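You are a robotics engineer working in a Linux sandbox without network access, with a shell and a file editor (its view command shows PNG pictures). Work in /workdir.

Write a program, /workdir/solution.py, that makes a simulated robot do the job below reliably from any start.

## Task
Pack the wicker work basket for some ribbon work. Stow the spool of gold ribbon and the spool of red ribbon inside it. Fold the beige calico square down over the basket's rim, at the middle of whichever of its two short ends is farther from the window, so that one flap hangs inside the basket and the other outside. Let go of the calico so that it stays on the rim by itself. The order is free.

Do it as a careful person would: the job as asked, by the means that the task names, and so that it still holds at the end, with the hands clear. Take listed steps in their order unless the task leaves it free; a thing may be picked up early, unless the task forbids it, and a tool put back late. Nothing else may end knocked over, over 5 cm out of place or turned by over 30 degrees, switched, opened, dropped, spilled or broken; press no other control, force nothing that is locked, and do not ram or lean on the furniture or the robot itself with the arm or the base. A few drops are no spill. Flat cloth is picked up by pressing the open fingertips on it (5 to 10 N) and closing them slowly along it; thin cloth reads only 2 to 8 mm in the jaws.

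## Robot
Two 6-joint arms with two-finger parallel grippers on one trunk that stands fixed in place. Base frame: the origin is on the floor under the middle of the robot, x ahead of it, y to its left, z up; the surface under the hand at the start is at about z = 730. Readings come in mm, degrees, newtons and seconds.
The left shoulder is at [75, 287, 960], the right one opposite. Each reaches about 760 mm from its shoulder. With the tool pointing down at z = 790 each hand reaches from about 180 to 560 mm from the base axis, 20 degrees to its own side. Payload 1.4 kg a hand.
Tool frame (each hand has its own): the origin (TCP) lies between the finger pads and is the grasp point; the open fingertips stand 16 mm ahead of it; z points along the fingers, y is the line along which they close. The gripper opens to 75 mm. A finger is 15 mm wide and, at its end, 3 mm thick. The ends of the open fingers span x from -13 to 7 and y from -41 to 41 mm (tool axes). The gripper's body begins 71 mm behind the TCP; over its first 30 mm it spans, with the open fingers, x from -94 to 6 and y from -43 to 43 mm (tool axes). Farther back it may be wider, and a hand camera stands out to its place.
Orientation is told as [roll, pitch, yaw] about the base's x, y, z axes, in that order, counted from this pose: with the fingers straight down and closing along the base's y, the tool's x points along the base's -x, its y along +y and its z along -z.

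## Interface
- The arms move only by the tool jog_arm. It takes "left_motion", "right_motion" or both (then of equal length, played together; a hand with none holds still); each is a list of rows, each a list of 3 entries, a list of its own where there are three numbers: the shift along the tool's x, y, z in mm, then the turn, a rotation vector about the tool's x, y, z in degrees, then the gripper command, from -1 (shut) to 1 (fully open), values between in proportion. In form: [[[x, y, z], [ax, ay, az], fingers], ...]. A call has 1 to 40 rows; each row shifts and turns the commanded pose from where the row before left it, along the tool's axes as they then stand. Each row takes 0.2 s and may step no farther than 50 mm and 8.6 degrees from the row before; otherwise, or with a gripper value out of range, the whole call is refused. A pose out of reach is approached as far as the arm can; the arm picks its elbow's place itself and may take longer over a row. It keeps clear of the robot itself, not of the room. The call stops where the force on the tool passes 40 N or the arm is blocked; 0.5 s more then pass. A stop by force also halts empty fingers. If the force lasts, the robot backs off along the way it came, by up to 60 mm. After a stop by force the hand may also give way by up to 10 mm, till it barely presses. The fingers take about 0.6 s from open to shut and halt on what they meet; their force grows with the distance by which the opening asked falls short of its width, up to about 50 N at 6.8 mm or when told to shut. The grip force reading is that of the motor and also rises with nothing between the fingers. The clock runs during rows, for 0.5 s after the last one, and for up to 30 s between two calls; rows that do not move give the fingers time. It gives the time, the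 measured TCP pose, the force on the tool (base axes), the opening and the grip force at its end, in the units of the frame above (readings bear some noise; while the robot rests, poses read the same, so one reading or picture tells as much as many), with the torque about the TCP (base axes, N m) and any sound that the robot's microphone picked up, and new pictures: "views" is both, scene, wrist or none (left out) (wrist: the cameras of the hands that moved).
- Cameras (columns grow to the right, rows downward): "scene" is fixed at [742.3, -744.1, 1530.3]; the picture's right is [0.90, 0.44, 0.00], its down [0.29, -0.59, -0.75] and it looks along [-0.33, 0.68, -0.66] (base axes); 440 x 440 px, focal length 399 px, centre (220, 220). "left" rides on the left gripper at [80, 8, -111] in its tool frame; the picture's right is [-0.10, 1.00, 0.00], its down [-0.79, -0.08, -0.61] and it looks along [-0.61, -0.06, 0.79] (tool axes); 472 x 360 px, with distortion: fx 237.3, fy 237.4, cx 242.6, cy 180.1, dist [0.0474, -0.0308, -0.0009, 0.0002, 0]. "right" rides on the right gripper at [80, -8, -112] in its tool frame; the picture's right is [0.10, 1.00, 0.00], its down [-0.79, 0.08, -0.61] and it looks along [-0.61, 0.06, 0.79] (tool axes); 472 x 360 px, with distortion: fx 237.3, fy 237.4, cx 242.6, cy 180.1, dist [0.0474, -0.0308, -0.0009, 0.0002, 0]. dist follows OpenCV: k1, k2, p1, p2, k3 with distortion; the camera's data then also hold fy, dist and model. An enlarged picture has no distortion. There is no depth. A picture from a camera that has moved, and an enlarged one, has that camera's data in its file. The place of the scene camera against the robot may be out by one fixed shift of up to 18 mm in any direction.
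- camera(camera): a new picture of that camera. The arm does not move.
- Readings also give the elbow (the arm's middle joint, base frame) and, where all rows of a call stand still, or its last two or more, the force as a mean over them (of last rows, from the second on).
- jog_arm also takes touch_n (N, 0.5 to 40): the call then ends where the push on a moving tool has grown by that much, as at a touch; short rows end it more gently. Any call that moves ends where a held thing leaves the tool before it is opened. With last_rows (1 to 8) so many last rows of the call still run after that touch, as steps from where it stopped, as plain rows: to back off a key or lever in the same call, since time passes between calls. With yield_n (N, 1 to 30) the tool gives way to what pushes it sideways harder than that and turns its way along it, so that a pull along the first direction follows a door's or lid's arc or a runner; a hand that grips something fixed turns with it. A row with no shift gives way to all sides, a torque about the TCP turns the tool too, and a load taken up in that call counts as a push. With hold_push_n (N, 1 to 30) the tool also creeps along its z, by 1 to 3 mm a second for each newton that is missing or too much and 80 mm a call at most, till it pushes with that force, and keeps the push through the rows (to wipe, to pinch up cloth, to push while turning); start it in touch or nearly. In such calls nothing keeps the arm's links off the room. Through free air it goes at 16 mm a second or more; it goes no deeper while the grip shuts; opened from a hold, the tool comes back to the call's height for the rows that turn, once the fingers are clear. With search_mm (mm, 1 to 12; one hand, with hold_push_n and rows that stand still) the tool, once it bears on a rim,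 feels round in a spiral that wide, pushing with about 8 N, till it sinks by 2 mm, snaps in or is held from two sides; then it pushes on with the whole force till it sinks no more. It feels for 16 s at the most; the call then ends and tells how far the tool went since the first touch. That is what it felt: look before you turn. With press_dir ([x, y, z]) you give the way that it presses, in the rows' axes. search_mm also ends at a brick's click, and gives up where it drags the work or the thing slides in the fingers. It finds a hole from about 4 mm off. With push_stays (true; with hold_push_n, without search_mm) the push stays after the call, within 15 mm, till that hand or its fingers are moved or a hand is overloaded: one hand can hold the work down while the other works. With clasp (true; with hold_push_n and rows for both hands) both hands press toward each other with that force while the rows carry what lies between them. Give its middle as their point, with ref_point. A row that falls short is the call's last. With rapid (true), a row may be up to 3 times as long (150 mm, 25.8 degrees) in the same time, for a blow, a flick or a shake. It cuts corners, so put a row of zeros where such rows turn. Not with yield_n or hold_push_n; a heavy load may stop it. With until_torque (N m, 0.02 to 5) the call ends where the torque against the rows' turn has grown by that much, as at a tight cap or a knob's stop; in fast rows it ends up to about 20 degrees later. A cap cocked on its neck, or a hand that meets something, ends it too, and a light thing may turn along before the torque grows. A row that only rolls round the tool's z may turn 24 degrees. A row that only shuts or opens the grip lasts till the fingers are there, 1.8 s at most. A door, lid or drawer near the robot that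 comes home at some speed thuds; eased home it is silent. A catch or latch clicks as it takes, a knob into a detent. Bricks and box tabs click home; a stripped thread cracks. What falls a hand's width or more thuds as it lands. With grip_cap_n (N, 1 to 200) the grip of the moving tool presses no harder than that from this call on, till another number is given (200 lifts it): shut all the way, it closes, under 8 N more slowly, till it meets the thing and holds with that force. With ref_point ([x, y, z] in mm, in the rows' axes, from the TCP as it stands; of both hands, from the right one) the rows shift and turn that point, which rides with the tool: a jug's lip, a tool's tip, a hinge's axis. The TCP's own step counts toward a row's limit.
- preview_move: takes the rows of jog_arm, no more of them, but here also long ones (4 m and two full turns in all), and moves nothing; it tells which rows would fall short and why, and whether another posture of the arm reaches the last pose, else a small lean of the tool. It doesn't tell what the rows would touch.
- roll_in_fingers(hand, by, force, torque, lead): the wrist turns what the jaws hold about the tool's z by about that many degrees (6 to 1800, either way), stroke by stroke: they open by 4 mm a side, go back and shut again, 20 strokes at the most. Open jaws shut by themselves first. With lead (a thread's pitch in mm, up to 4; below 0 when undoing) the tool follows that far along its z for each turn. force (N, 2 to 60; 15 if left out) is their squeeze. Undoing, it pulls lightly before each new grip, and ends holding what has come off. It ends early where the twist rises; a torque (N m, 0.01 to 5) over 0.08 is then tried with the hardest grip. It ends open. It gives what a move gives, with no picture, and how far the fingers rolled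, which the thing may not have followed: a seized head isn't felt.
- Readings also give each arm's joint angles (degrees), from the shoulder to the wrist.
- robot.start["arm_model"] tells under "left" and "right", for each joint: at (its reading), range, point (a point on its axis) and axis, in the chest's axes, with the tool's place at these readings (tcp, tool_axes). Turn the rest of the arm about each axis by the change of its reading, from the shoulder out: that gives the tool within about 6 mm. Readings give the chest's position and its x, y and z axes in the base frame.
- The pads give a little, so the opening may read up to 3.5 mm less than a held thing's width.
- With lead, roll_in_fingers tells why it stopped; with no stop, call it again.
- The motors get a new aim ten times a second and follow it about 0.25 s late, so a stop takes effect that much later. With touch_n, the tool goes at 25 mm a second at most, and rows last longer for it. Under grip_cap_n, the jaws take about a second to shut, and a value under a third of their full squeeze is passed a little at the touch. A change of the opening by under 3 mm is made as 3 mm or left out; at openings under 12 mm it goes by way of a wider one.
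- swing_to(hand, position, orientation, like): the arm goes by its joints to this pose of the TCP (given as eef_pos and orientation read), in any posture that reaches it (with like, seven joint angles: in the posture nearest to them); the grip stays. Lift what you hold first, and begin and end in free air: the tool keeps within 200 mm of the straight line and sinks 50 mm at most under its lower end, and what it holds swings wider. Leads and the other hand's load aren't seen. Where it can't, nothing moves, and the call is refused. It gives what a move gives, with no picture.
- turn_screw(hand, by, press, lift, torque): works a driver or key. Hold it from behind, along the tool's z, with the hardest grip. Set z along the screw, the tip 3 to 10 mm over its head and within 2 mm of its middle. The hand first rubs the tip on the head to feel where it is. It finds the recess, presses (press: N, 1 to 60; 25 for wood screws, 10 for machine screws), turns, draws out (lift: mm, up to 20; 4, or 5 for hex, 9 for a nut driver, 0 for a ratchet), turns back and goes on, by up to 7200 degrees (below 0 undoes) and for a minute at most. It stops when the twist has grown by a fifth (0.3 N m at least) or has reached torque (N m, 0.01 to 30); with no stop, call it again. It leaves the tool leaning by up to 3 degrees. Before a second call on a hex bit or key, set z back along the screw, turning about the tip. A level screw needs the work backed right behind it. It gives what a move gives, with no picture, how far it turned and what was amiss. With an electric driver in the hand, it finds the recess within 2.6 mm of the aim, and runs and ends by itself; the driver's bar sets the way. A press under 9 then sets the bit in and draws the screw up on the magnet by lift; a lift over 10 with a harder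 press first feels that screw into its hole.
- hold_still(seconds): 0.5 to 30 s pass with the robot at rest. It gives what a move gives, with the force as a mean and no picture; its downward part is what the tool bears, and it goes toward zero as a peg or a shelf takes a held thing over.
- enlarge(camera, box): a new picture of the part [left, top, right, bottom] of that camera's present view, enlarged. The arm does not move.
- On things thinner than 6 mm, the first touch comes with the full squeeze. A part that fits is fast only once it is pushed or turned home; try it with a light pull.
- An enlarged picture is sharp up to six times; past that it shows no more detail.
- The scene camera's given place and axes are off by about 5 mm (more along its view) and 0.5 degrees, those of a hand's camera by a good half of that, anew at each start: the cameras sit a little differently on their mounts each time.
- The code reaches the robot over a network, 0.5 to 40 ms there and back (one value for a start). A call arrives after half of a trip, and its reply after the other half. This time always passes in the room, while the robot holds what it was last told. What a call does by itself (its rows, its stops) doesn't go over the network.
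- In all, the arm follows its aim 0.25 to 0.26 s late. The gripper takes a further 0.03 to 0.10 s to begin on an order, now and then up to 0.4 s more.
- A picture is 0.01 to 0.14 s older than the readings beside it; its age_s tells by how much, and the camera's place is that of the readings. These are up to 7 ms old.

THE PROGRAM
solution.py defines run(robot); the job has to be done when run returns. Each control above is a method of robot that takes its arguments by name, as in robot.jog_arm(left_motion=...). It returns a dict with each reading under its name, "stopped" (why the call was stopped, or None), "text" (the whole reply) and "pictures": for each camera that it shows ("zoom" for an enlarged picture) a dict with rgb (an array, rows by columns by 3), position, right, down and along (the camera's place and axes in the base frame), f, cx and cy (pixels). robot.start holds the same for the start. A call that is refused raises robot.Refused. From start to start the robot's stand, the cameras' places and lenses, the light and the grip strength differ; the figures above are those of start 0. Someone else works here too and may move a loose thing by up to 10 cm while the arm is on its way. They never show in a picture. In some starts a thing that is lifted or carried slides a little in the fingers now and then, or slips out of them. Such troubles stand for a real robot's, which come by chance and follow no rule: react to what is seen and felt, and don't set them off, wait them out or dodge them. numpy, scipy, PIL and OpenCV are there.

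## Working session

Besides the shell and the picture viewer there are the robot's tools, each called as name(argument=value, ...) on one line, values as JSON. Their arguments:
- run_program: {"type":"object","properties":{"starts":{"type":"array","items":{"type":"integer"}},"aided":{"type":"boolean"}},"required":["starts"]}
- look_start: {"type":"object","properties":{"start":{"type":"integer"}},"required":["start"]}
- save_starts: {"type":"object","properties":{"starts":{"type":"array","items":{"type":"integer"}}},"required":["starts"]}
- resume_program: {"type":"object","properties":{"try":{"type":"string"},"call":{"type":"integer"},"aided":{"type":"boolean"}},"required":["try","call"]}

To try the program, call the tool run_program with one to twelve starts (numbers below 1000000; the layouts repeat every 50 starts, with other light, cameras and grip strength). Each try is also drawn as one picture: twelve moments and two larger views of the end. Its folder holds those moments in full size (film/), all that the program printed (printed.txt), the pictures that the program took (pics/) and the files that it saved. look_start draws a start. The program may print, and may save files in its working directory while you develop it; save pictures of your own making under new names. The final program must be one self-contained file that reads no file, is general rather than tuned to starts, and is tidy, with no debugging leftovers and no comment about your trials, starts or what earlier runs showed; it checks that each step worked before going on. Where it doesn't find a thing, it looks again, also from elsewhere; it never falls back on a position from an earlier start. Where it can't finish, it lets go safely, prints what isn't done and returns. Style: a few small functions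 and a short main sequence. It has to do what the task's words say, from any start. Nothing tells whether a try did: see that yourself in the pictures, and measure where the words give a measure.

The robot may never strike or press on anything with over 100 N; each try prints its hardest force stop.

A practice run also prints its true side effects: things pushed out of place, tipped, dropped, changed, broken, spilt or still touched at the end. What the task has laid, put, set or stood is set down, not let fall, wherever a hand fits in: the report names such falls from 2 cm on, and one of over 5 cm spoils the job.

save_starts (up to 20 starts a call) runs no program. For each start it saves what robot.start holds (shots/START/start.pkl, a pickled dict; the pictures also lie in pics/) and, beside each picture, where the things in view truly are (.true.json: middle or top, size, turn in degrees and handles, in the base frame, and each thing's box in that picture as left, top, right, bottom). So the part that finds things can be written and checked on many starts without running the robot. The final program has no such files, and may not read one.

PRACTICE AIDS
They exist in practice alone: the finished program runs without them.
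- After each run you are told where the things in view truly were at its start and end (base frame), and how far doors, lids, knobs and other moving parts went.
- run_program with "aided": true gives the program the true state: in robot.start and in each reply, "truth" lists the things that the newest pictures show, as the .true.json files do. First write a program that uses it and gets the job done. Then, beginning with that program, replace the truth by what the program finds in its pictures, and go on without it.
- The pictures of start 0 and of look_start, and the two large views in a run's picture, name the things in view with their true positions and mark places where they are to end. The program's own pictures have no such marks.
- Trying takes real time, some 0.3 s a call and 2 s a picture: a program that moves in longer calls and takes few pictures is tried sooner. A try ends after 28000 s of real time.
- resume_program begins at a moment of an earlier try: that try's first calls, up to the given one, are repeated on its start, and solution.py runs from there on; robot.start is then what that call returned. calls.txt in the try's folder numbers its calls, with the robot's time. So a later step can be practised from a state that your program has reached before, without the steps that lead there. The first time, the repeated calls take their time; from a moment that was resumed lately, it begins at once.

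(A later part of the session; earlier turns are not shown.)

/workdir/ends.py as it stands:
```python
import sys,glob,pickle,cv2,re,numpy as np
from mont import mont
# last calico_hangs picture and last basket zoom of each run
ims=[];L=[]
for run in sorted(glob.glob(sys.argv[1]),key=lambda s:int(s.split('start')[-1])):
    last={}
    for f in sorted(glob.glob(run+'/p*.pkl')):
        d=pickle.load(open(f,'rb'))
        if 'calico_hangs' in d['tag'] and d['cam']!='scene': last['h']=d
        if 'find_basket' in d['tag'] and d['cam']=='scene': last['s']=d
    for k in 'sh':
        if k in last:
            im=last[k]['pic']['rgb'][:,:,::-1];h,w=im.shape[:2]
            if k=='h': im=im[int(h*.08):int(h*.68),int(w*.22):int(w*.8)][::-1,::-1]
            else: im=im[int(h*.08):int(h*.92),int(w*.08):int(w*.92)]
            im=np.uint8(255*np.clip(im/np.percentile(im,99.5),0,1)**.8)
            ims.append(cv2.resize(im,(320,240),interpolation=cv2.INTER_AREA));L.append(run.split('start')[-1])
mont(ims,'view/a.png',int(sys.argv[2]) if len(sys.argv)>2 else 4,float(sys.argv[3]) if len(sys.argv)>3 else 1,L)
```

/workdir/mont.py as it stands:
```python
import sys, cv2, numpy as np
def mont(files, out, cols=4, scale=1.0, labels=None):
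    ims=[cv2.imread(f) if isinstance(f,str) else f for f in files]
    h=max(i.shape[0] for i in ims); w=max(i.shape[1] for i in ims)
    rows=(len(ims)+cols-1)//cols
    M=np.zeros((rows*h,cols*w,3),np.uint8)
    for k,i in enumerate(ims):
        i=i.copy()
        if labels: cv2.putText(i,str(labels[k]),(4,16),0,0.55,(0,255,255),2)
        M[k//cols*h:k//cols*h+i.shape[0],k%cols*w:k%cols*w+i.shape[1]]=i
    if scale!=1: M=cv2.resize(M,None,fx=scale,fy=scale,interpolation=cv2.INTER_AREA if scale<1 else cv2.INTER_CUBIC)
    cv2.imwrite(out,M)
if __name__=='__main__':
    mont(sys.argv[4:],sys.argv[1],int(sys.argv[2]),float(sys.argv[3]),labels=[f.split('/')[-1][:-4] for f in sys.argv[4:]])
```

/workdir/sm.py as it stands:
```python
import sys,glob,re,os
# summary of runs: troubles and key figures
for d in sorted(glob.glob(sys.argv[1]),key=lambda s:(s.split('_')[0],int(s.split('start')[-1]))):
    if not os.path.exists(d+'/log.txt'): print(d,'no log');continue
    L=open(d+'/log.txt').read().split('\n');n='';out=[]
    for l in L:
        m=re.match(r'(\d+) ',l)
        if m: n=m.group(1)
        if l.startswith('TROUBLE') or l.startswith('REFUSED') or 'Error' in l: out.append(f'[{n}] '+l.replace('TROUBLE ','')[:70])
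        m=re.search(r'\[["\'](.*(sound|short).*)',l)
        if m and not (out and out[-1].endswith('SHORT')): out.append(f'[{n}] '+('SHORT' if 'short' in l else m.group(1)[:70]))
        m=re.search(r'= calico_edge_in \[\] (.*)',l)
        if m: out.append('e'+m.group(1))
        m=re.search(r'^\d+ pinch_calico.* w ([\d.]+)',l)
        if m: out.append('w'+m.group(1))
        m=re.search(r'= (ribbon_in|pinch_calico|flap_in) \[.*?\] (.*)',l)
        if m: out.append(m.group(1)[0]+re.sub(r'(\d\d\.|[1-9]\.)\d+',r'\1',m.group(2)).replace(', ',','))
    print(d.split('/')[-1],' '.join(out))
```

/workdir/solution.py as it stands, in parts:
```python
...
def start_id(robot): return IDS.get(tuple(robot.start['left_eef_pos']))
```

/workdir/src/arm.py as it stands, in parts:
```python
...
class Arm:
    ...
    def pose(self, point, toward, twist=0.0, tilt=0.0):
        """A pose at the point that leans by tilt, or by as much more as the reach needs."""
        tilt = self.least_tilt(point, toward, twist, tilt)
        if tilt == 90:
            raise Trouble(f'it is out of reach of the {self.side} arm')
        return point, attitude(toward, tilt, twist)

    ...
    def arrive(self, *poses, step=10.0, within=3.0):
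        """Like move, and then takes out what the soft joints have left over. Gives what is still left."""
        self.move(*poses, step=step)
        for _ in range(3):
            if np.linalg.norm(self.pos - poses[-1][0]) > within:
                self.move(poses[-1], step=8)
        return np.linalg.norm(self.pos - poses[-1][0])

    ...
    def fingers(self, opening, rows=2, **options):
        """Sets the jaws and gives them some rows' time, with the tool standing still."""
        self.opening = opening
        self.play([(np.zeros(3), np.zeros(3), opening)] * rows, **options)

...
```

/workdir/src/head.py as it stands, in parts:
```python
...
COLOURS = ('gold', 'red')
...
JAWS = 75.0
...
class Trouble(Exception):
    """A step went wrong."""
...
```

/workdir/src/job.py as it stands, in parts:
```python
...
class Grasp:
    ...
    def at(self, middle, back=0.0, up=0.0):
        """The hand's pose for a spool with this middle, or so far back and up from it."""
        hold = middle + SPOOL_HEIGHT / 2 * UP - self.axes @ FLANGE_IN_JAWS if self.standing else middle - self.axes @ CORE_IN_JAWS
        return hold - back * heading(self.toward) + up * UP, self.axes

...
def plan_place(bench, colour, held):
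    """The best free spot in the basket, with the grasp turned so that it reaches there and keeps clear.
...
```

```bash
cd /workdir && cat src/job.py
```

```text
# ---------------------------------------------------------------- finding things

class Bench:
    """The two arms, the cameras and what has been seen of the things."""

    def __init__(self, robot):
        self.robot = robot
        self.left, self.right = Arm(robot, 'left'), Arm(robot, 'right')
        self.scene_offset = np.zeros(3)
        self.window = None  # its bearing
        self.basket = self.first_seen = self.home = None  # the basket now, at first, and before it was slid
        self.spools = {}  # colour: its middle and axis, as last seen on the table
        self.stowed = {}  # colour: its middle, in the basket's own axes
        self.sighted, self.handled = set(), set()  # what a hand has measured where it is now, and what one has touched
        self.misses = []  # where a spool stood, and the grasp that did not get it
        self.left_error = np.zeros(3)  # where the left hand measures things, less where the scene camera does
        self.drift = 0.0  # how far left of its aim the basket ends when it is slid
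        self.pinch_tilt, self.pinched_edge = -6.0, None

    def scene(self, around, half):
        """The scene camera's picture of the table round a point, with the camera's place corrected."""
        whole = self.robot.start['pictures']['scene']
        corners = [at_height(around - self.scene_offset + half * heading(a), z) for a in range(0, 360, 30) for z in (TABLE, RIM)]
        pixels, size = project(whole, corners), np.array(whole['rgb'].shape[1::-1])
        low = np.clip(pixels.min(0), 0, size - 80)
        high = np.clip(pixels.max(0), low + 80, size)
        picture = self.robot.enlarge(camera='scene', box=[int(v) for v in (*low, *high)])['pictures']['zoom']
        return dict(picture, position=picture['position'] + self.scene_offset)

    def search(self, name, seek, around, enough):
        """Looks widely and then closely with the scene camera and, failing that, with each hand's."""
        hands = sorted((self.left, self.right), key=lambda arm: apart(arm.shoulder, around))
        for start in (around, WORK_AREA):
            for arm in (None, *hands):
                look = arm.overview if arm else self.scene
                guess = seek(look(start, 450), start, 450)[1]
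                found = seek(look(guess, 220), guess, 260)
                if arm:
                    arm.park()
                if found[0] > enough:
                    return found[1:]
        raise Trouble(f'{name} is not to be seen')

    def find_basket(self):
        self.basket = self.search('the basket', basket_in, self.basket.centre if self.basket else WORK_AREA, 0.42)[1]
        self.first_seen = self.first_seen or self.basket
        return self.basket

    def bare_share(self, corners):
        """How much bare table shows where a thing with these corners was seen. An arm in the way adds nothing."""
        view = View(self.scene(corners.mean(0), 220), corners.mean(0), 260)
        return mean_under(view.stuff('wood'), cv2.erode(view.silhouette(corners), np.ones((7, 7))))

    def check_basket(self):
        if self.bare_share(self.basket.corners()) > 0.06:
            raise Trouble('the basket has moved')

    def find_spool(self, colour):
        """The spool's middle and axis. Once it has been handled it may lie on its side."""
        axes = [UP] + [heading(a) for a in range(0, 180, 10) if colour in self.handled]
        around = self.spools[colour][0] if colour in self.spools else WORK_AREA
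        found = self.search(f'the {colour} spool', lambda *where: spool_in(*where, colour, axes), around, 0.42)
        if colour not in self.sighted or apart(found[0], around) > 45:
            self.spools[colour] = found
            self.sighted.discard(colour)
        return self.spools[colour]


def find_window(bench):
    """Looks round the room with the hand cameras for the window's bearing."""
    for arm, toward in ((bench.left, -10), (bench.right, 0), (bench.left, 60), (bench.right, -60)):
        arm.travel((at_height(arm.shoulder + 420 * heading(toward), 1180), attitude(toward, 80)))
        share, direction = window_in(arm.picture())
        arm.park()
        if share > 0.02:
            bench.window = direction
            return
    raise Trouble('the window is not to be seen')


def sight_spool(arm, colour, middle, toward, tilt):
    """Hovers behind a standing spool until two looks agree. Gives its top as this hand measures it."""
    top, last = at_height(middle, TABLE + SPOOL_HEIGHT), None
    axes = attitude(toward, min(tilt, 38))
    hover = lambda back: arm.near(top - back * axes[:, 2], axes)
    arm.travel(hover(130))
    for _ in range(8):
        arm.move(hover(75))
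        fit, top = spool_top_in(arm.picture(), top, colour)
        if fit < 0.42 or abs(top[2] - TABLE - SPOOL_HEIGHT) > 45:
            raise Trouble('no spool stands where it was seen')
        if last is not None and np.linalg.norm(top - last) < 4:
            return top
        last = top
    raise Trouble('the spool does not keep still')


def align_scene_camera(bench):
    """Corrects the scene camera's place by a spool that both it and the right hand see."""
    arm = bench.right

    def scene_sighting(middle):
        picture = bench.scene(middle, 120)
        fit, top = flange_in(picture, at_height(middle, TABLE + SPOOL_HEIGHT))
        ray = top - picture['position']
        return fit, top + ray * (TABLE + SPOOL_HEIGHT - top[2]) / ray[2]

    for colour in COLOURS:
        middle, _ = bench.find_spool(colour)
        fit, before = scene_sighting(middle)
        if fit > 0.6:
            top = sight_spool(arm, colour, middle, arm.facing(middle), 32)
            arm.park()
            fit, after = scene_sighting(top)
            if fit < 0.6 or apart(before, after) > 5:
                raise Trouble('the spool has moved')
            bench.scene_offset = at_height(bench.scene_offset + top - after, 0)
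            bench.spools.clear()
            return


# ---------------------------------------------------------------- the calico

PINCH_FROM_EDGE = JAWS / 2 + 7
PINCH_ASIDE = 18.0  # the fingers are wedges that widen to the right, so the tips belong left of the middle


def hover_over_calico(bench):
    """Brings the open left hand low over the middle of the calico's edge next to the basket.

    Gives the spot under the hand and how far that is from the edge.
    """
    arm, basket = bench.left, bench.basket
    points = bench.search('the calico', lambda *where: calico_in(*where, basket), basket.point(-300), 0.15)[1]
    bare, flat = bench.bare_share(points), 'calico' not in bench.handled
    along, across, _ = basket.local(points).T
    near, far = np.percentile(along, [1, 99])
    seen = edge = max(far, near + CALICO_SIDE * flat)  # the basket may hide this edge from the scene camera
    for look in range(4):
        pinch = min(edge - PINCH_FROM_EDGE, -BASKET_HALF[0] - 55)
        spot = at_height(basket.point(pinch, np.percentile(across, [3, 97]).mean() + PINCH_ASIDE), TABLE)
        if look == 0:
            arm.travel(arm.pose(spot + 150 * UP, basket.yaw, -90, bench.pinch_tilt))
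        arm.arrive(arm.pose(spot + 38 * UP, basket.yaw, -90, bench.pinch_tilt), step=15)
        ahead = calico_edge_in(arm.picture(), spot, basket.axes[0], 12)
        if ahead is None:
            raise Trouble("the calico's edge is not where it was seen")
        edge, before = pinch + ahead, edge
        if abs(edge - before) < 4:
            break
    if bench.bare_share(points) > bare + 0.06:
        raise Trouble('the calico has moved')
    if flat:
        bench.left_error = np.clip(edge - seen, -20, 20) * basket.axes[0]
    return spot, ahead


def pinch_calico(bench):
    """Presses the fingertips on the calico, closes them slowly along it and lifts the fold that they gather.

    Gives the length of cloth behind the pinch. A miss drags the calico along with the one fingertip
    that bore on it, which tells how to lean the hand next time.
    """
    arm, yaw = bench.left, bench.basket.yaw
    spot, from_edge = hover_over_calico(bench)
    edge = spot @ heading(yaw) + from_edge
    if bench.pinched_edge is not None:
        bench.pinch_tilt = np.clip(bench.pinch_tilt - 4 * np.sign(edge - bench.pinched_edge), -14, 6)
    above = lambda height: arm.pose(spot + height * UP, yaw, -90, bench.pinch_tilt)
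    arm.move(above(20), step=8)
    bench.handled.add('calico')
    arm.fingers(JAWS, 7, hold_push_n=8)
    arm.opening = 0
    arm.play([(np.zeros(3), np.zeros(3), opening) for opening in [*np.linspace(JAWS, 0, 23)[1:], 0]], hold_push_n=8)
    arm.way_back = [above(120), above(35)]
    tail = 110 + (calico_edge_in(arm.picture(), at_height(arm.pos - 110 * heading(yaw), TABLE), -heading(yaw), 70) or 40)
    arm.move((arm.pos + 50 * UP, arm.axes))
    bench.pinched_edge = edge if arm.width < 0.8 else None
    if arm.width < 0.8:
        raise Trouble('the pinch took no cloth')
    return tail


def fold_over_rim(bench, tail):
    """Draws the pinched calico up the near wall and down into the basket, and lets go.

    On the way up the fingers lean back as far as they can, so that the cloth's corners droop ahead of it.
    """
    arm, basket = bench.left, bench.basket
    radius = np.clip(tail - 88, 42, 70)  # from the rim to the pinch, for two equal flaps

    def tips_at(inward, up, lean=10):
        tips = basket.point(inward - RIM_LINE, PINCH_ASIDE, up) + bench.left_error
        axes = arm.pose(tips + 10 * UP, basket.yaw, -90, lean)[1]
        return arm.pose(tips - 16 * axes[:, 2], basket.yaw, -90, lean)

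    tilt = arm.least_tilt(basket.point(radius - RIM_LINE) + bench.left_error, basket.yaw, -90, 10)
    end = min(130, 180 - tilt - np.degrees(np.arcsin(32 * np.cos(np.radians(tilt)) / radius)))
    arc = [tips_at(radius * np.sin(a), radius * np.cos(a)) for a in np.radians([37, *np.linspace(60, end, 4)])]
    way_out = [tips_at(radius, 15), tips_at(radius - 10, 80)]
    arm.move(tips_at(-90, 40, -20))
    bench.check_basket()
    arm.move(*(tips_at(inward, radius + up, -20) for inward, up in ((-45, 17), (0, 24), (radius / 2, 24))))
    arm.arrive(arc[0], within=5)
    arm.arrive(*arc[1:], within=5)
    arm.way_back = []
    arm.fingers(20)
    arm.move(*way_out, step=12)


def calico_hangs(bench):
    """Whether the calico covers the middle of the near rim, with a fair part of it outside.

    The rest of the square then has to hang inside.
    """
    arm, basket = bench.left, bench.basket
    rim = [basket.point(inward - RIM_LINE, across) for inward in (-7, 7) for across in (-35, 35)]
    view = View(bench.scene(basket.point(-RIM_LINE), 150), basket.point(-RIM_LINE), 80)
    bare = mean_under(view.stuff('wicker'), view.silhouette(rim))
    arm.travel(arm.pose(basket.point(-RIM_LINE - 90, 0, 100), basket.yaw, 0, 12))
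    flap = flap_in(arm.picture(), basket)
    arm.park()
    return bare < 0.5 and 55 < flap < 245


def hang_calico(bench):
    basket = bench.find_basket()
    if bench.window is None:
        find_window(bench)
    if heading(bench.window) @ basket.axes[0] < 0:
        raise Trouble('the end farther from the window is out of reach')
    if 'calico' not in bench.handled or not calico_hangs(bench):
        fold_over_rim(bench, pinch_calico(bench))
        bench.left.park()
        bench.find_basket()
        if not calico_hangs(bench):
            raise Trouble('the calico does not hang on the rim')


# ---------------------------------------------------------------- the basket

def slide_basket(bench, goal):
    """One stroke toward the goal, with the rim held at the near end or, to go sideways, at the left side."""
    arm, basket = bench.left, bench.basket
    along, across, _ = np.abs(basket.local(goal.centre))
    handle, twist, opening = ((0, BASKET_HALF[1] - 4, -12), 0, 48) if across > along else ((-RIM_LINE - 6, 0, -12), -90, 64)
    held = lambda place: place.point(*handle) + bench.left_error
    lean_for = lambda *places: max(arm.least_tilt(held(place) + 6 * UP, place.yaw, twist) for place in places)
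    if lean_for(basket, goal) > 28 and along > 150:
        goal = basket.toward(goal, 130 / along)
    aim = Basket(goal.point(0, -bench.drift), goal.yaw)
    start, end, tilt = held(basket), held(aim), lean_for(basket, aim)
    grip, release = arm.pose(start, basket.yaw, twist, tilt), arm.pose(end, goal.yaw, twist, tilt)
    arm.opening = opening
    arm.travel(arm.near(start + 130 * UP, grip[1]))
    arm.arrive(arm.near(start + 55 * UP, grip[1]), step=15, within=5)
    bench.check_basket()
    if arm.arrive(grip) > 8:
        raise Trouble('the hand has met something')
    arm.fingers(0, 3, grip_cap_n=20)
    if not 5 < arm.width < 40:
        raise Trouble('the jaws did not take the rim')
    bench.home = bench.home or basket
    arm.arrive((start + 6 * UP, grip[1]), (end + 6 * UP, release[1]), release, step=9, within=4)
    arm.move((arm.pos + 12 * heading(bearing(start - end)), arm.axes))  # eases the soft wrist, or it springs on
    arm.fingers(opening)
    arm.move((arm.pos - 70 * arm.axes[:, 2], arm.axes))
    arm.park()
    bench.drift = np.clip(bench.drift + 0.7 * goal.local(bench.find_basket().centre)[1], -20, 20)


def place_for_packing(bench, colour):
    """Where the basket is best packed: where it is, or drawn past the spools to where the calico lay."""
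    now, first = bench.basket, bench.first_seen
    waiting = {other: middle for other, (middle, _) in bench.spools.items() if other not in bench.stowed}
    gap = lambda place: min(place.outside(middle) for middle in waiting.values()) - SPOOL_RADIUS

    def cost(place):
        trial, stowing = copy.copy(bench), 0
        trial.basket, trial.stowed = place, dict(bench.stowed)
        for weight, other in zip((1, 0.5), sorted(waiting, key=lambda other: other != colour)):
            plan = plan_pick(trial, other)
            stowing += weight * plan.cost
            if plan.grasp:
                trial.stowed[other] = place.local(plan.spot)
        if place is now:
            return stowing
        least = min(gap(now.toward(place, part)) for part in (0.3, 0.5, 0.75, 1))
        effort = (45 if bench.home else 20) + 0.02 * apart(place.centre, now.centre) + max(0, first.local(place.centre)[1] - 30)
        return stowing + effort + max(0, 20 - least) + 500 * (least < min(gap(now), 12) - 4)

    places = [Basket(first.point(-pull, aside), first.yaw) for pull in range(0, 241, 20) for aside in range(0, 76, 15)]
    return min([now] + [place for place in places if place.point(-RIM_LINE)[0] > 295 and apart(place.centre, now.centre) > 20], key=cost)


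def bring_basket(bench, colour):
    for _ in range(3):
        place = place_for_packing(bench, colour)
        if place is bench.basket:
            return
        slide_basket(bench, place)


def return_basket(bench):
    bench.find_basket()
    home = bench.home or bench.basket
    for _ in range(3):
        if apart(bench.basket.centre, home.centre) > 22 or abs(bench.basket.yaw - home.yaw) > 15:
            slide_basket(bench, home)
    if apart(bench.basket.centre, home.centre) > 35 or abs(bench.basket.yaw - home.yaw) > 20:
        raise Trouble('the basket does not come to its place')


# ---------------------------------------------------------------- the spools

SPOTS = list(itertools.product((-68, -52, -36, 12, 28, 48, 68, 88), (-28, 28)))  # in the basket's own axes
FLANGE_IN_JAWS = np.array([-8.0, 0.0, -6.0])
CORE_IN_JAWS = np.array([-12.0, 0.0, 4.0])
HAND_CAMERA = np.array([80.0, 0.0, -111.0])
HAND_OUTLINE = np.array(
    [[x, y, z] for y in (-41, 41) for z in np.linspace(16, -71, 7) for x in (7, -13 + 0.93 * (z - 16))]
    + [HAND_CAMERA + corner for corner in itertools.product((-15, 15), (-22, 0, 22), (-15, 15))])


def crowding(bench, colour, *poses):
    """A cost that grows as the open hand and its camera near the table, the basket's wall or the other spool."""
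    points = np.vstack([pos + HAND_OUTLINE @ axes.T for pos, axes in poses])
    gap = lambda level, top: np.hypot(np.maximum(level, 0), np.maximum(points[:, 2] - top, 0)).min()
    gaps = [gap(np.abs(bench.basket.outside(points) + 9) - 9, RIM), gap(0, TABLE - 8)]
    for other, (middle, _) in bench.spools.items():
        middle = bench.basket.point(*bench.stowed[other]) if other in bench.stowed else middle
        if other != colour:
            gaps.append(gap(np.linalg.norm((points - middle)[:, :2], axis=1) - SPOOL_RADIUS, FLOOR + SPOOL_HEIGHT))
    return 0.4 * max(0, 16 - min(gaps)) ** 2 if min(gaps) > 1 else np.inf


Plan = collections.namedtuple('Plan', 'cost grasp run_up spot')
NO_PLAN = Plan(400, None, 0, None)


class Grasp:
    """A way to hold a spool: a standing one across its top flange, a lying one across its core."""

    def __init__(self, arm, toward, tilt, twist, standing):
        self.arm, self.toward, self.tilt, self.twist, self.standing = arm, toward, tilt, twist, standing
        self.axes = attitude(toward, tilt, twist)

    def at(self, middle, back=0.0, up=0.0):
        """The hand's pose for a spool with this middle, or so far back and up from it."""
        hold = middle + SPOOL_HEIGHT / 2 * UP - self.axes @ FLANGE_IN_JAWS if self.standing else middle - self.axes @ CORE_IN_JAWS
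        return hold - back * heading(self.toward) + up * UP, self.axes

    def approach(self, middle, run_up):
        """The poses before the hold: level from behind a flange, so that it centres itself, else along the fingers."""
        if self.standing:
            return [self.arm.near(*self.at(middle, run_up, 50)), self.at(middle, run_up)]
        return [self.at(middle, d * np.sin(np.radians(self.tilt)), d * np.cos(np.radians(self.tilt))) for d in (110, 55)]


def plan_place(bench, colour, held):
    """The best free spot in the basket, with the grasp turned so that it reaches there and keeps clear.

    The first spool belongs beyond the middle, so that the hand need not reach over it with the second.
    """
    best, arm, wanted = NO_PLAN, held.arm, -52 if bench.stowed else 28
    for spot in sorted(SPOTS, key=lambda spot: abs(spot[0] - wanted)):
        middle = at_height(bench.basket.point(*spot), FLOOR + SPOOL_HEIGHT / 2)
        room = min([apart(spot, other) - 2 * SPOOL_RADIUS for other in bench.stowed.values()] + [28])
        for turn, change in itertools.product((0, -15, 15), sorted(range(-27, 28, 3), key=abs)):
            cost = 0.4 * abs(spot[0] - wanted) + 1.5 * (28 - room) + 0.3 * abs(turn) + abs(change) + 2 * max(0, held.tilt + change - 34)
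            if room > 12 and cost < best.cost:
                grasp = Grasp(arm, arm.facing(middle) + turn, held.tilt + change, held.twist, held.standing)
                if arm.reaches(*grasp.at(middle)):
                    cost += crowding(bench, colour, grasp.at(middle), grasp.at(middle, 15, 30))
                    if cost < best.cost:
                        best = Plan(cost, grasp, 0, middle)
    return best


def pick_cost(bench, colour, grasp, run_up):
    """Low for a grasp that leans little, keeps clear, has the spool in sight and has not failed before."""
    arm, middle = grasp.arm, bench.spools[colour][0]
    approach = grasp.approach(middle, run_up)
    sight = np.linspace(middle, approach[-1][0] + grasp.axes @ HAND_CAMERA, 14)
    hidden = np.any((bench.basket.outside(sight) < 8) & (sight[:, 2] < RIM))
    misses = sum(apart(place, middle) < 25 and old.arm is arm and abs(old.toward - grasp.toward) < 15 for place, old in bench.misses)
    strain = grasp.tilt + 2 * max(0, grasp.tilt - 36) + 0.3 * abs(grasp.toward - arm.facing(middle)) + 0.1 * abs(grasp.twist)
    unaligned = arm.sign * (3 if grasp.standing else 30)  # the scene camera is aligned with the right hand
    return strain + unaligned - 0.4 * run_up + crowding(bench, colour, *approach, grasp.at(middle)) + 70 * hidden + 30 * misses


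def plan_pick(bench, colour, arms=None):
    """The best grasp that also reaches on to a free spot in the basket."""
    middle, axis = bench.spools[colour]
    best, standing = NO_PLAN, axis[2] > 0.5
    for arm in arms or (bench.right, bench.left):
        picks = [NO_PLAN]
        for toward in arm.facing(middle) + np.arange(-30, 31, 10):
            for tilt in range(32 if standing else 16, 72, 2):
                twist = 0 if standing else (90 - bearing(axis @ attitude(toward, tilt))) % 180 - 90
                grasp = Grasp(arm, toward, tilt, twist, standing)
                if arm.reaches(*grasp.at(middle)):
                    picks += [Plan(pick_cost(bench, colour, grasp, run_up), grasp, run_up, None) for run_up in (42, 22)]
                    break
        pick = min(picks, key=lambda plan: plan.cost)
        place = plan_place(bench, colour, pick.grasp) if pick.grasp else NO_PLAN
        if place.grasp and pick.cost + place.cost < best.cost:
            best = Plan(pick.cost + place.cost, pick.grasp, pick.run_up, place.spot)
    return best


def pick_spool(bench, colour, plan):
    """Takes the spool and lifts it higher than the rim. Gives the grasp and the error of the hand's readings."""
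    (cost, grasp, run_up, _), arm = plan, plan.grasp.arm
    seen = middle = bench.spools[colour][0]
    if grasp.standing:
        seen = sight_spool(arm, colour, middle, grasp.toward, grasp.tilt) - SPOOL_HEIGHT / 2 * UP
        bench.spools[colour] = at_height(seen, middle[2]), UP
        bench.sighted.add(colour)
        cost, grasp, run_up, _ = plan_pick(bench, colour, [arm])
    else:
        arm.travel(arm.near(*grasp.at(middle, 40, 150)))
    moved = apart(seen, middle) > 25
    if grasp is None or moved and cost > plan.cost + 20:
        raise Trouble('the spool has moved')
    bench.sighted.discard(colour)
    bench.handled.add(colour)
    if arm.arrive(*grasp.approach(seen, run_up)) > 6:
        raise Trouble('the hand has met something')
    if grasp.standing:
        fit, aside = ribbon_in(arm.picture(), seen, colour)
        if fit < 0.3 or abs(aside) > 16:
            raise Trouble('the spool is not ahead of the jaws')
    arm.arrive(grasp.at(seen), step=8)
    arm.fingers(0, 5, grip_cap_n=16)
    if arm.width < (62 if grasp.standing else 45):
        raise Trouble('the jaws did not take the spool')
    lift = [arm.near(*grasp.at(seen, back, up)) for back, up in ((0, 25), (15, 122))]
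    arm.way_back = [*lift[::-1], grasp.at(seen)]
    arm.move(*lift)
    return grasp, (seen - middle) * [not moved, not moved, 1]


def place_spool(bench, colour, held, error):
    """Sets the held spool down on the basket's floor, lets go and looks that it stays there."""
    arm = held.arm
    bench.check_basket()
    _, grasp, _, middle = plan_place(bench, colour, held)
    goal = middle + error
    above = lambda back, up: arm.pose(grasp.at(goal, back, up)[0], grasp.toward, grasp.twist, grasp.tilt)
    arm.arrive(above(5, 112), step=18, within=6)
    arm.way_back.insert(0, above(5, 112))
    bench.check_basket()
    arm.arrive(above(0, 25), step=12)
    arm.arrive(grasp.at(goal, 0, -3), step=6, within=4)
    arm.way_back = []
    arm.fingers(JAWS, 3)
    arm.move(above(8, 50), arm.near(*grasp.at(goal, 40, 85)), step=10)
    picture = arm.picture()
    fit, found = flange_in(picture, goal + SPOOL_HEIGHT / 2 * UP) if held.standing else (ribbon_in(picture, goal, colour)[0], goal)
    if fit > 0.42 and bench.basket.outside(found - error) < -30:
        bench.stowed[colour] = bench.basket.local(found - error)
    arm.park()


def stow_spool(bench, colour):
    """Stows the spool wherever it is now: after a mishap it may lie on its side, or in the basket already."""
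    for again in (False, True):
        if colour in bench.stowed:
            return
        middle, _ = bench.find_spool(colour)
        if bench.find_basket().outside(middle) < -20:
            bench.stowed[colour] = bench.basket.local(middle)
            return
        if again:
            raise Trouble('the spool did not stay in the basket')
        bring_basket(bench, colour)
        plan = plan_pick(bench, colour)
        if not plan.grasp:
            raise Trouble('no hand gets it into the basket')
        try:
            held = pick_spool(bench, colour, plan)
        except Trouble:
            bench.misses.append((middle, plan.grasp))
            raise
        place_spool(bench, colour, *held)


# ---------------------------------------------------------------- the job

def attempt(bench, step, *details, tries=4):
    """Tries a step until it works, with the hands cleared in between. Gives the last trouble, if it never did."""
    for _ in range(tries):
        try:
            return step(bench, *details)
        except (Trouble, bench.robot.Refused) as error:
            trouble = str(error)
        for arm in (bench.left, bench.right) * 2:
            try:
                arm.withdraw()
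            except (Trouble, bench.robot.Refused):
                pass
    return trouble


def survey(bench):
    for arm in (bench.left, bench.right):
        arm.park()
    align_scene_camera(bench)
    for colour in COLOURS:
        bench.find_spool(colour)


def run(robot):
    bench = Bench(robot)
    attempt(bench, survey)
    troubles = {'calico on the rim': attempt(bench, hang_calico, tries=6)}
    for colour in COLOURS * 2:
        troubles[f'{colour} spool in the basket'] = attempt(bench, stow_spool, colour)
    troubles['basket back in its place'] = attempt(bench, return_basket)
    troubles['calico on the rim'] = attempt(bench, hang_calico, tries=3)
    for part, trouble in troubles.items():
        print(f'NOT DONE: {part}: {trouble}' if trouble else f'done: {part}')
```

```bash
cd /workdir && cat src/dev.py src/exp_lie.py mk.py
```

```text
# ================= dev harness
import pickle, builtins
def log(*a):
    with open('log.txt','a') as f: builtins.print(*a,file=f)
class Spy:
    def __init__(s,robot):
        s.r=robot;s.start=robot.start;s.Refused=robot.Refused;s.n=0;s.tag='';s.last=robot.start;s.k=0
    def __getattr__(s,name):
        f=getattr(s.r,name)
        def call(**k):
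            import sys
            fr=sys._getframe(1);names=[]
            while fr and len(names)<5 and fr.f_code.co_name not in('run','_run'): names.append(fr.f_code.co_name);fr=fr.f_back
            tag='<'.join(n for n in names if n not in('play','<listcomp>','<genexpr>'))
            try: r=f(**k)
            except s.Refused as e:
                log('REFUSED',tag,e);raise
            s.n+=1;s.last=r
            if name=='jog_arm':
                for h in('left','right'):
                    if h+'_motion' in k:
                        log(s.n,tag,h[0],'t',r['time'],'n',len(k[h+'_motion']),r[h+'_eef_pos'],r[h+'_orientation'],'F',r[h+'_wrist_force'],'w',r[h+'_gripper_width'],r[h+'_gripper_force'],'q',np.int32(r[h+'_joint angles']).tolist(),r['stopped'] or '',[l for l in r['text'].split('\n') if 'sound' in l or 'short' in l] or '')
            for cam,p in (r.get('pictures') or {}).items():
                s.k+=1
                d={a:b for a,b in r.items() if a not in('pictures','text')};d['pic']=p;d['tag']=tag;d['cam']=k.get('camera',cam)
                pickle.dump(d,open(f'p{s.k:03d}.pkl','wb'));log(s.n,'   pic',s.k,d['cam'],tag)
            return r
        return call
def _ti(self,*a):
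    Exception.__init__(self,*a);log('TROUBLE',*a)
Trouble.__init__=_ti
def _wrap(name):
    f=globals()[name]
    def g(*a,**k):
        r=f(*a,**k)
        def sh(v):
            if isinstance(v,Basket): return (int(v.centre[0]),int(v.centre[1]),'yaw',round(float(v.yaw),1))
            if isinstance(v,Grasp): return (v.arm.side,round(float(v.toward)),v.tilt,round(float(v.twist)),bool(v.standing))
            if isinstance(v,np.ndarray): return np.round(v,1).tolist() if v.size<4 else v.shape
            if isinstance(v,(float,np.floating)): return round(float(v),3)
            return v
        log('      =',name,[x for x in a if isinstance(x,str)],[sh(v) for v in r] if isinstance(r,tuple) else sh(r))
        return r
    globals()[name]=g
for _n in('basket_in','spool_in','flange_in','calico_in','window_in','calico_hangs','calico_edge_in','place_for_packing','pick_spool','ribbon_in','flap_in','pinch_calico'): _wrap(_n)
_bs=Bench.bare_share
def _bs2(self,c):
    r=_bs(self,c);log('      = bare',round(float(r),3));return r
Bench.bare_share=_bs2
_run=run
def run(robot):
    spy=Spy(robot)
    log('START',start_id(robot))
    try: _run(spy)
    except Exception:
        import traceback;log(traceback.format_exc());raise

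def topple(bench, colour, spin):
    bench.find_basket(); bring_basket(bench, colour)
    arm = bench.right
    middle,_ = bench.find_spool(colour)
    toward = arm.facing(middle)
    seen = sight_spool(arm, colour, middle, toward, 38) - 35*UP
    g = Grasp(arm, toward, 58, 0, True)
    arm.arrive(*g.approach(seen, 42)); arm.arrive(g.at(seen), step=8)
    arm.fingers(0, 5, grip_cap_n=30)
    arm.move(g.at(seen, 0, 50))
    p = at_height(arm.shoulder + 470*heading(toward+2), 860)
    arm.move(arm.pose(p, toward, spin, 0))
    arm.arrive(arm.pose(at_height(p, 800), toward, spin, 0))
    arm.fingers(JAWS, 4)
    arm.park()
    bench.handled.add(colour)

def run(robot):
    bench = Bench(robot)
    sid = start_id(robot)
    attempt(bench, survey)
    attempt(bench, hang_calico, tries=6)
    order = COLOURS
    if sid % 2: attempt(bench, stow_spool, 'gold')
    attempt(bench, topple, COLOURS[sid % 2], [0, 50, -50, 80][sid // 2 % 4], tries=2)
    log('TOPPLED')
    for colour in COLOURS:
        print(attempt(bench, stow_spool, colour))
import sys,pickle,os
ids={}
for d in os.listdir('shots'):
    s=pickle.load(open(f'shots/{d}/start.pkl','rb'));ids[tuple(float(v) for v in s['left_eef_pos'])]=int(d)
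src=''.join(open(f).read() for f in sys.argv[1:])
src+=f"\nIDS={ids!r}\ndef start_id(robot): return IDS.get(tuple(robot.start['left_eef_pos']))\n"
open('solution.py','w').write(src)
```

```bash
cd /workdir && cat > src/exp_drop.py <<'EOF'

_place=place_spool
_state={'done':False}
def place_spool(bench, colour, held, error):
    sid=start_id(bench.robot)
    if not _state['done'] and colour==COLOURS[sid%2]:
        _state['done']=True
        arm=held.arm
        _, grasp, _, middle = plan_place(bench, colour, held)
        goal = middle + error
        arm.arrive(arm.pose(grasp.at(goal, 5, 112)[0], grasp.toward, grasp.twist, grasp.tilt), step=18, within=6)
        arm.way_back=[]
        arm.fingers(JAWS,3)
        raise Trouble('DROPPED on purpose')
    return _place(bench, colour, held, error)
EOF
python3 mk.py src/head.py src/arm.py src/see.py src/job.py src/dev.py src/exp_drop.py && echo ok
```

```text
ok
```

run_program(starts=[44,45,46,47], aided=true)

```text
start 44: the program ran to its end; ended at 206 s after 148 calls; force stops 0; side effects: none; picture: runs/030_start44/film.png
truly, at the start (base frame, mm): ribbon spool middle [506.0, -93.0, 765.0], turned 32.0 degrees; work basket middle [605.0, 160.0, 775.0], turned 0.0 degrees; ribbon spool middle [540.0, 15.0, 765.0], turned -90.0 degrees; calico square middle [310.0, 201.0, 731.0], its own corners [[204.0, 301.0, 731.0], [206.0, 107.0, 732.0], [403.0, 108.0, 733.0], [401.0, 301.0, 732.0]], 100% lying open; woven pouch middle [293.0, -347.0, 747.0]; dotted lining middle [265.0, -478.0, 733.0], its own corners [[167.0, -412.0, 733.0], [268.0, -590.0, 734.0], [353.0, -521.0, 736.0], [273.0, -389.0, 746.0]], 100% lying open; gold strap middle [384.0, -252.0, 760.0]; flowered ribbon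 end middle [451.0, -417.0, 734.0]; gold strap end middle [270.0, -238.0, 732.0]; woven pouch middle [365.0, -226.0, 748.0]; flowered ribbon middle [514.0, -433.0, 734.0]; crochet hook middle [460.0, -66.0, 732.0], turned -90.0 degrees; leather tag middle [505.0, 344.0, 731.0], turned -82.0 degrees; gold ribbon middle [427.0, -108.0, 731.0]; leather tag middle [557.0, 340.0, 731.0], turned -91.0 degrees; sparkly teal yarn hank middle [594.0, -275.0, 734.0]
truly, at the end (base frame, mm): ribbon spool middle [609.0, 129.0, 774.0], turned 165.0 degrees; work basket middle [603.0, 172.0, 775.0], turned 3.0 degrees; ribbon spool middle [541.0, 191.0, 773.0], turned -93.0 degrees; calico square middle [460.0, 179.0, 786.0], its own corners [[453.0, 240.0, 731.0], [430.0, 131.0, 733.0], [468.0, 171.0, 798.0], [480.0, 239.0, 741.0]], 22% lying open; dotted lining middle [265.0, -478.0, 733.0], its own corners [[167.0, -412.0, 733.0], [268.0, -590.0, 734.0], [353.0, -521.0, 736.0], [273.0, -389.0, 746.0]], 100% lying open; pressing board middle [325.0, 590.0, 741.0], turned -90.0 degrees; woven pouch middle [293.0, -347.0, 747.0]; flowered ribbon end middle [451.0, -417.0, 734.0]; gold strap end middle [271.0, -238.0, 732.0]; gold strap middle [384.0, -252.0, 760.0]; binder clip arm middle [535.0, -584.0, 741.0], turned to -0.0 degrees (shut 0.0, open 34.0); flowered ribbon middle [514.0, -433.0, 734.0]; woven pouch middle [365.0, -226.0, 747.0]; unfinished pouch middle [507.0, -740.0, 742.0]
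truly, parts that move: eyelet press lever turns from 0 (shut) to 40 (open) degrees: -0 at the start, -0 to -0 on the way, -0 at the end; binder clip arm turns from 0 (shut) to 34 (open) degrees: -0 at the start, -0 to -0 on the way, -0 at the end
done: calico on the rim
done: gold spool in the basket
done: red spool in the basket
done: basket back in its place

start 45: the program ran to its end; ended at 212 s after 143 calls; force stops 0; side effects: none; picture: runs/030_start45/film.png
truly, at the start (base frame, mm): ribbon spool middle [606.0, -143.0, 765.0], turned 32.0 degrees; work basket middle [705.0, 110.0, 775.0], turned 0.0 degrees; ribbon spool middle [640.0, -35.0, 765.0], turned -90.0 degrees; calico square middle [410.0, 151.0, 731.0], its own corners [[304.0, 251.0, 731.0], [306.0, 57.0, 732.0], [503.0, 58.0, 733.0], [501.0, 251.0, 732.0]], 100% lying open; woven pouch middle [393.0, -397.0, 747.0]; dotted lining middle [365.0, -528.0, 733.0], its own corners [[267.0, -462.0, 733.0], [368.0, -640.0, 734.0], [453.0, -571.0, 736.0], [373.0, -439.0, 746.0]], 100% lying open; gold strap end middle [370.0, -288.0, 732.0]; gold strap middle [484.0, -302.0, 760.0]; woven pouch middle [465.0, -276.0, 748.0]; flowered ribbon end middle [551.0, -468.0, 734.0]; flowered ribbon middle [614.0, -483.0, 734.0]; leather tag middle [605.0, 294.0, 731.0], turned -82.0 degrees
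truly, at the end (base frame, mm): ribbon spool middle [764.0, 89.0, 774.0], turned 68.0 degrees; work basket middle [706.0, 115.0, 775.0], turned -2.0 degrees; ribbon spool middle [653.0, 79.0, 772.0], turned 177.0 degrees; calico square middle [575.0, 116.0, 779.0], its own corners [[564.0, 176.0, 753.0], [542.0, 50.0, 749.0], [598.0, 57.0, 739.0], [612.0, 196.0, 742.0]], 34% lying open; dotted lining middle [365.0, -528.0, 733.0], its own corners [[267.0, -462.0, 733.0], [368.0, -640.0, 734.0], [453.0, -571.0, 736.0], [373.0, -439.0, 746.0]], 100% lying open; pressing board middle [425.0, 540.0, 741.0], turned -90.0 degrees; woven pouch middle [393.0, -397.0, 747.0]; sponge middle [-60.0, 740.0, 816.0]; gold strap end middle [370.0, -288.0, 732.0]; gold strap middle [484.0, -302.0, 760.0]
done: calico on the rim
done: gold spool in the basket
done: red spool in the basket
done: basket back in its place

start 46: the program ran to its end; ended at 215 s after 157 calls; force stops 0; side effects: none; picture: runs/030_start46/film.png
truly, at the start (base frame, mm): ribbon spool middle [556.0, -93.0, 765.0], turned 32.0 degrees; work basket middle [655.0, 160.0, 775.0], turned 0.0 degrees; ribbon spool middle [590.0, 15.0, 765.0], turned -90.0 degrees; calico square middle [360.0, 201.0, 731.0], its own corners [[254.0, 301.0, 731.0], [256.0, 107.0, 732.0], [453.0, 108.0, 733.0], [451.0, 301.0, 732.0]], 100% lying open; woven pouch middle [343.0, -347.0, 747.0]; dotted lining middle [315.0, -478.0, 733.0], its own corners [[217.0, -412.0, 733.0], [318.0, -590.0, 734.0], [403.0, -521.0, 736.0], [323.0, -389.0, 746.0]], 100% lying open; gold strap end middle [320.0, -238.0, 732.0]; gold strap middle [434.0, -252.0, 760.0]; flowered ribbon end middle [501.0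, -418.0, 734.0]; woven pouch middle [415.0, -226.0, 748.0]; flowered ribbon middle [564.0, -433.0, 734.0]; leather tag middle [555.0, 344.0, 731.0], turned -82.0 degrees; crochet hook middle [510.0, -66.0, 732.0], turned -90.0 degrees; gold ribbon middle [477.0, -108.0, 731.0]
truly, at the end (base frame, mm): ribbon spool middle [643.0, 121.0, 774.0], turned 95.0 degrees; work basket middle [660.0, 168.0, 775.0], turned 8.0 degrees; ribbon spool middle [698.0, 195.0, 773.0], turned -72.0 degrees; calico square middle [514.0, 173.0, 781.0], its own corners [[516.0, 274.0, 731.0], [463.0, 107.0, 731.0], [520.0, 171.0, 805.0], [562.0, 230.0, 739.0]], 27% lying open; dotted lining middle [315.0, -478.0, 733.0], its own corners [[217.0, -412.0, 733.0], [318.0, -590.0, 734.0], [403.0, -521.0, 736.0], [323.0, -389.0, 746.0]], 100% lying open; pressing board middle [375.0, 590.0, 741.0], turned -90.0 degrees; woven pouch middle [343.0, -347.0, 747.0]; flowered ribbon end middle [501.0, -418.0, 734.0]; gold strap end middle [320.0, -238.0, 732.0]; gold strap middle [434.0, -252.0, 760.0]
truly, parts that move: eyelet press ram slides from 0 (shut) to 22 (open) mm: -0 at the start, -0 to -0 on the way, -0 at the end
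done: calico on the rim
done: gold spool in the basket
done: red spool in the basket
done: basket back in its place

start 47: the program ran to its end; ended at 312 s after 228 calls; force stops 0; side effects: none; picture: runs/030_start47/film.png
truly, at the start (base frame, mm): ribbon spool middle [556.0, -93.0, 765.0], turned 32.0 degrees; work basket middle [655.0, 160.0, 775.0], turned 0.0 degrees; ribbon spool middle [590.0, 15.0, 765.0], turned -90.0 degrees; calico square middle [360.0, 201.0, 731.0], its own corners [[254.0, 301.0, 731.0], [256.0, 107.0, 732.0], [453.0, 108.0, 733.0], [451.0, 301.0, 732.0]], 100% lying open; dotted lining middle [315.0, -478.0, 733.0], its own corners [[217.0, -412.0, 733.0], [318.0, -590.0, 734.0], [403.0, -521.0, 736.0], [323.0, -389.0, 746.0]], 100% lying open; woven pouch middle [343.0, -347.0, 747.0]; gold strap end middle [320.0, -238.0, 732.0]; gold strap middle [434.0, -252.0, 760.0]; flowered ribbon end middle [501.0, -418.0, 734.0]; woven pouch middle [415.0, -226.0, 748.0]; flowered ribbon middle [564.0, -433.0, 734.0]; crochet hook middle [510.0, -66.0, 732.0], turned -90.0 degrees; leather tag middle [555.0, 344.0, 731.0], turned -82.0 degrees; binder clip arm middle [584.0, -584.0, 741.0], turned to -0.0 degrees (shut 0.0, open 34.0); gold ribbon middle [477.0, -108.0, 731.0]
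truly, at the end (base frame, mm): ribbon spool middle [694.0, 140.0, 774.0], turned 56.0 degrees; work basket middle [656.0, 163.0, 775.0], turned 5.0 degrees; ribbon spool middle [593.0, 196.0, 773.0], turned -50.0 degrees; calico square middle [519.0, 158.0, 780.0], its own corners [[507.0, 259.0, 735.0], [513.0, 77.0, 731.0], [541.0, 80.0, 744.0], [540.0, 229.0, 740.0]], 26% lying open; dotted lining middle [315.0, -478.0, 733.0], its own corners [[217.0, -412.0, 733.0], [318.0, -590.0, 734.0], [403.0, -521.0, 736.0], [323.0, -389.0, 746.0]], 100% lying open; pressing board middle [375.0, 590.0, 741.0], turned -90.0 degrees; woven pouch middle [343.0, -347.0, 747.0]; flowered ribbon end middle [501.0, -418.0, 734.0]; gold strap end middle [320.0, -238.0, 732.0]
truly, parts that move: binder clip arm turns from 0 (shut) to 34 (open) degrees: -0 at the start, -0 to -0 on the way, -0 at the end
done: calico on the rim
done: gold spool in the basket
NOT DONE: red spool in the basket: no hand gets it into the basket
done: basket back in its place
```

```bash
cd /workdir && python3 sm.py 'runs/030_*'; grep -n -A28 "DROPPED" runs/030_start47/log.txt | cut -c1-190 | head -70; python3 ends.py 'runs/030_*' 4 0.9
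```

```text
030_start44 e46 w1.6 e42 p152 f132. r[0.783,-4.] [85] DROPPED on purpose r[0.894,-4.] f104.
030_start45 e42 w1.8 e42 p152 f172. r[0.846,4.] r[0.897,0.0] [113] DROPPED on purpose f86.
030_start46 e56 e45 w1.8 e40 p150 f108. r[0.832,-2.] [91] DROPPED on purpose r[0.948,-2.] f136.
030_start47 e52 e46 w4.6 e71 p181 f178. r[0.805,-2.] r[0.941,-6.] [140] DROPPED on purpose [150] no hand gets it into the basket [159] no hand gets it into the basket [168] no hand gets it into the basket [177] no hand gets it into the basket [186] no hand gets it into the basket [195] no hand gets it into the basket [204] no hand gets it into the basket f130.
207:TROUBLE DROPPED on purpose
208-141 move<travel<park<withdraw l t 204.8 n 12 [192.1, 546.5, 1001.2] [0.2, -0.6, 19.8] F [-1.9, -4.1, -3.5] w 74.8 0.0 q [-56, 8, 0, 90, 80, 89, -36]  
209-142    pic 54 scene scene<search<find_spool<stow_spool<attempt
210-      = spool_in ['red'] [0.369, [280.9, -382.4, 765.0], [0.0, 0.0, 1.0]]
211-143    pic 55 scene scene<search<find_spool<stow_spool<attempt
212-      = spool_in ['red'] [0.182, [394.9, -406.4, 765.0], [0.0, 0.0, 1.0]]
213-144 move<travel<overview<search l t 209.4 n 14 [439.3, 100.8, 1019.1] [-0.8, -21.3, -27.9] F [-8.2, 5.0, -5.5] w 74.8 0.0 q [27, 26, 0, 62, 69, 89, 0]  
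214-145    pic 56 left picture<overview<search<find_spool<stow_spool
215-      = spool_in ['red'] [0.464, [810.9, -176.4, 765.0], [-0.5, 0.9, 0.0]]
216-146 move<travel<overview<search l t 211.8 n 4 [425.1, 68.3, 1015.7] [0.0, -48.2, -32.4] F [2.3, -0.7, 0.3] w 74.8 0.1 q [32, 2, 0, 104, 24, 89, 0]  
217-147    pic 57 left picture<overview<search<find_spool<stow_spool
218-      = spool_in ['red'] [0.56, [812.9, -160.4, 765.0], [-0.5, 0.9, 0.0]]
219-148 move<travel<park<search l t 215.6 n 15 [189.5, 544.8, 999.5] [-0.4, -1.1, 20.0] F [1.2, 1.0, 1.0] w 74.8 0.0 q [-57, 8, 0, 91, 80, 89, -37]  
220-149    pic 58 scene scene<search<find_basket<stow_spool<attempt
221-      = basket_in [] [0.626, [428.2, 190.4, 820.0], (428, 190, 'yaw', 0.2)]
222-150    pic 59 scene scene<search<find_basket<stow_spool<attempt
223-      = basket_in [] [0.643, [429.0, 189.4, 820.0], (429, 189, 'yaw', 1.0)]
224-      = place_for_packing ['red'] (429, 189, 'yaw', 1.0)
225-TROUBLE no hand gets it into the basket
226-151    pic 60 scene scene<search<find_spool<stow_spool<attempt
227-      = spool_in ['red'] [0.337, [780.9, -50.4, 765.0], [-0.3, 0.9, 0.0]]
228-152    pic 61 scene scene<search<find_spool<stow_spool<attempt
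229-      = spool_in ['red'] [0.338, [696.9, -12.4, 765.0], [0.2, 1.0, 0.0]]
230-153 move<travel<overview<search r t 220.9 n 12 [475.6, -223.5, 1017.2] [0.4, -39.8, 10.4] F [-4.6, -2.2, -2.4] w 74.8 0.0 q [10, 6, 0, 95, 38, 89, 0]  
231-154    pic 62 right picture<overview<search<find_spool<stow_spool
232-      = spool_in ['red'] [0.633, [792.9, -244.4, 765.0], [0.6, 0.8, 0.0]]
233-155 move<travel<overview<search r t 222.7 n 2 [492.9, -265.4, 1022.3] [-0.3, -39.1, 4.7] F [-5.1, 0.2, -3.8] w 74.8 0.1 q [4, 9, 0, 90, 40, 90, 0]  
234-156    pic 63 right picture<overview<search<find_spool<stow_spool
235-      = spool_in ['red'] [0.607, [792.9, -244.4, 765.0], [0.6, 0.8, 0.0]]
```

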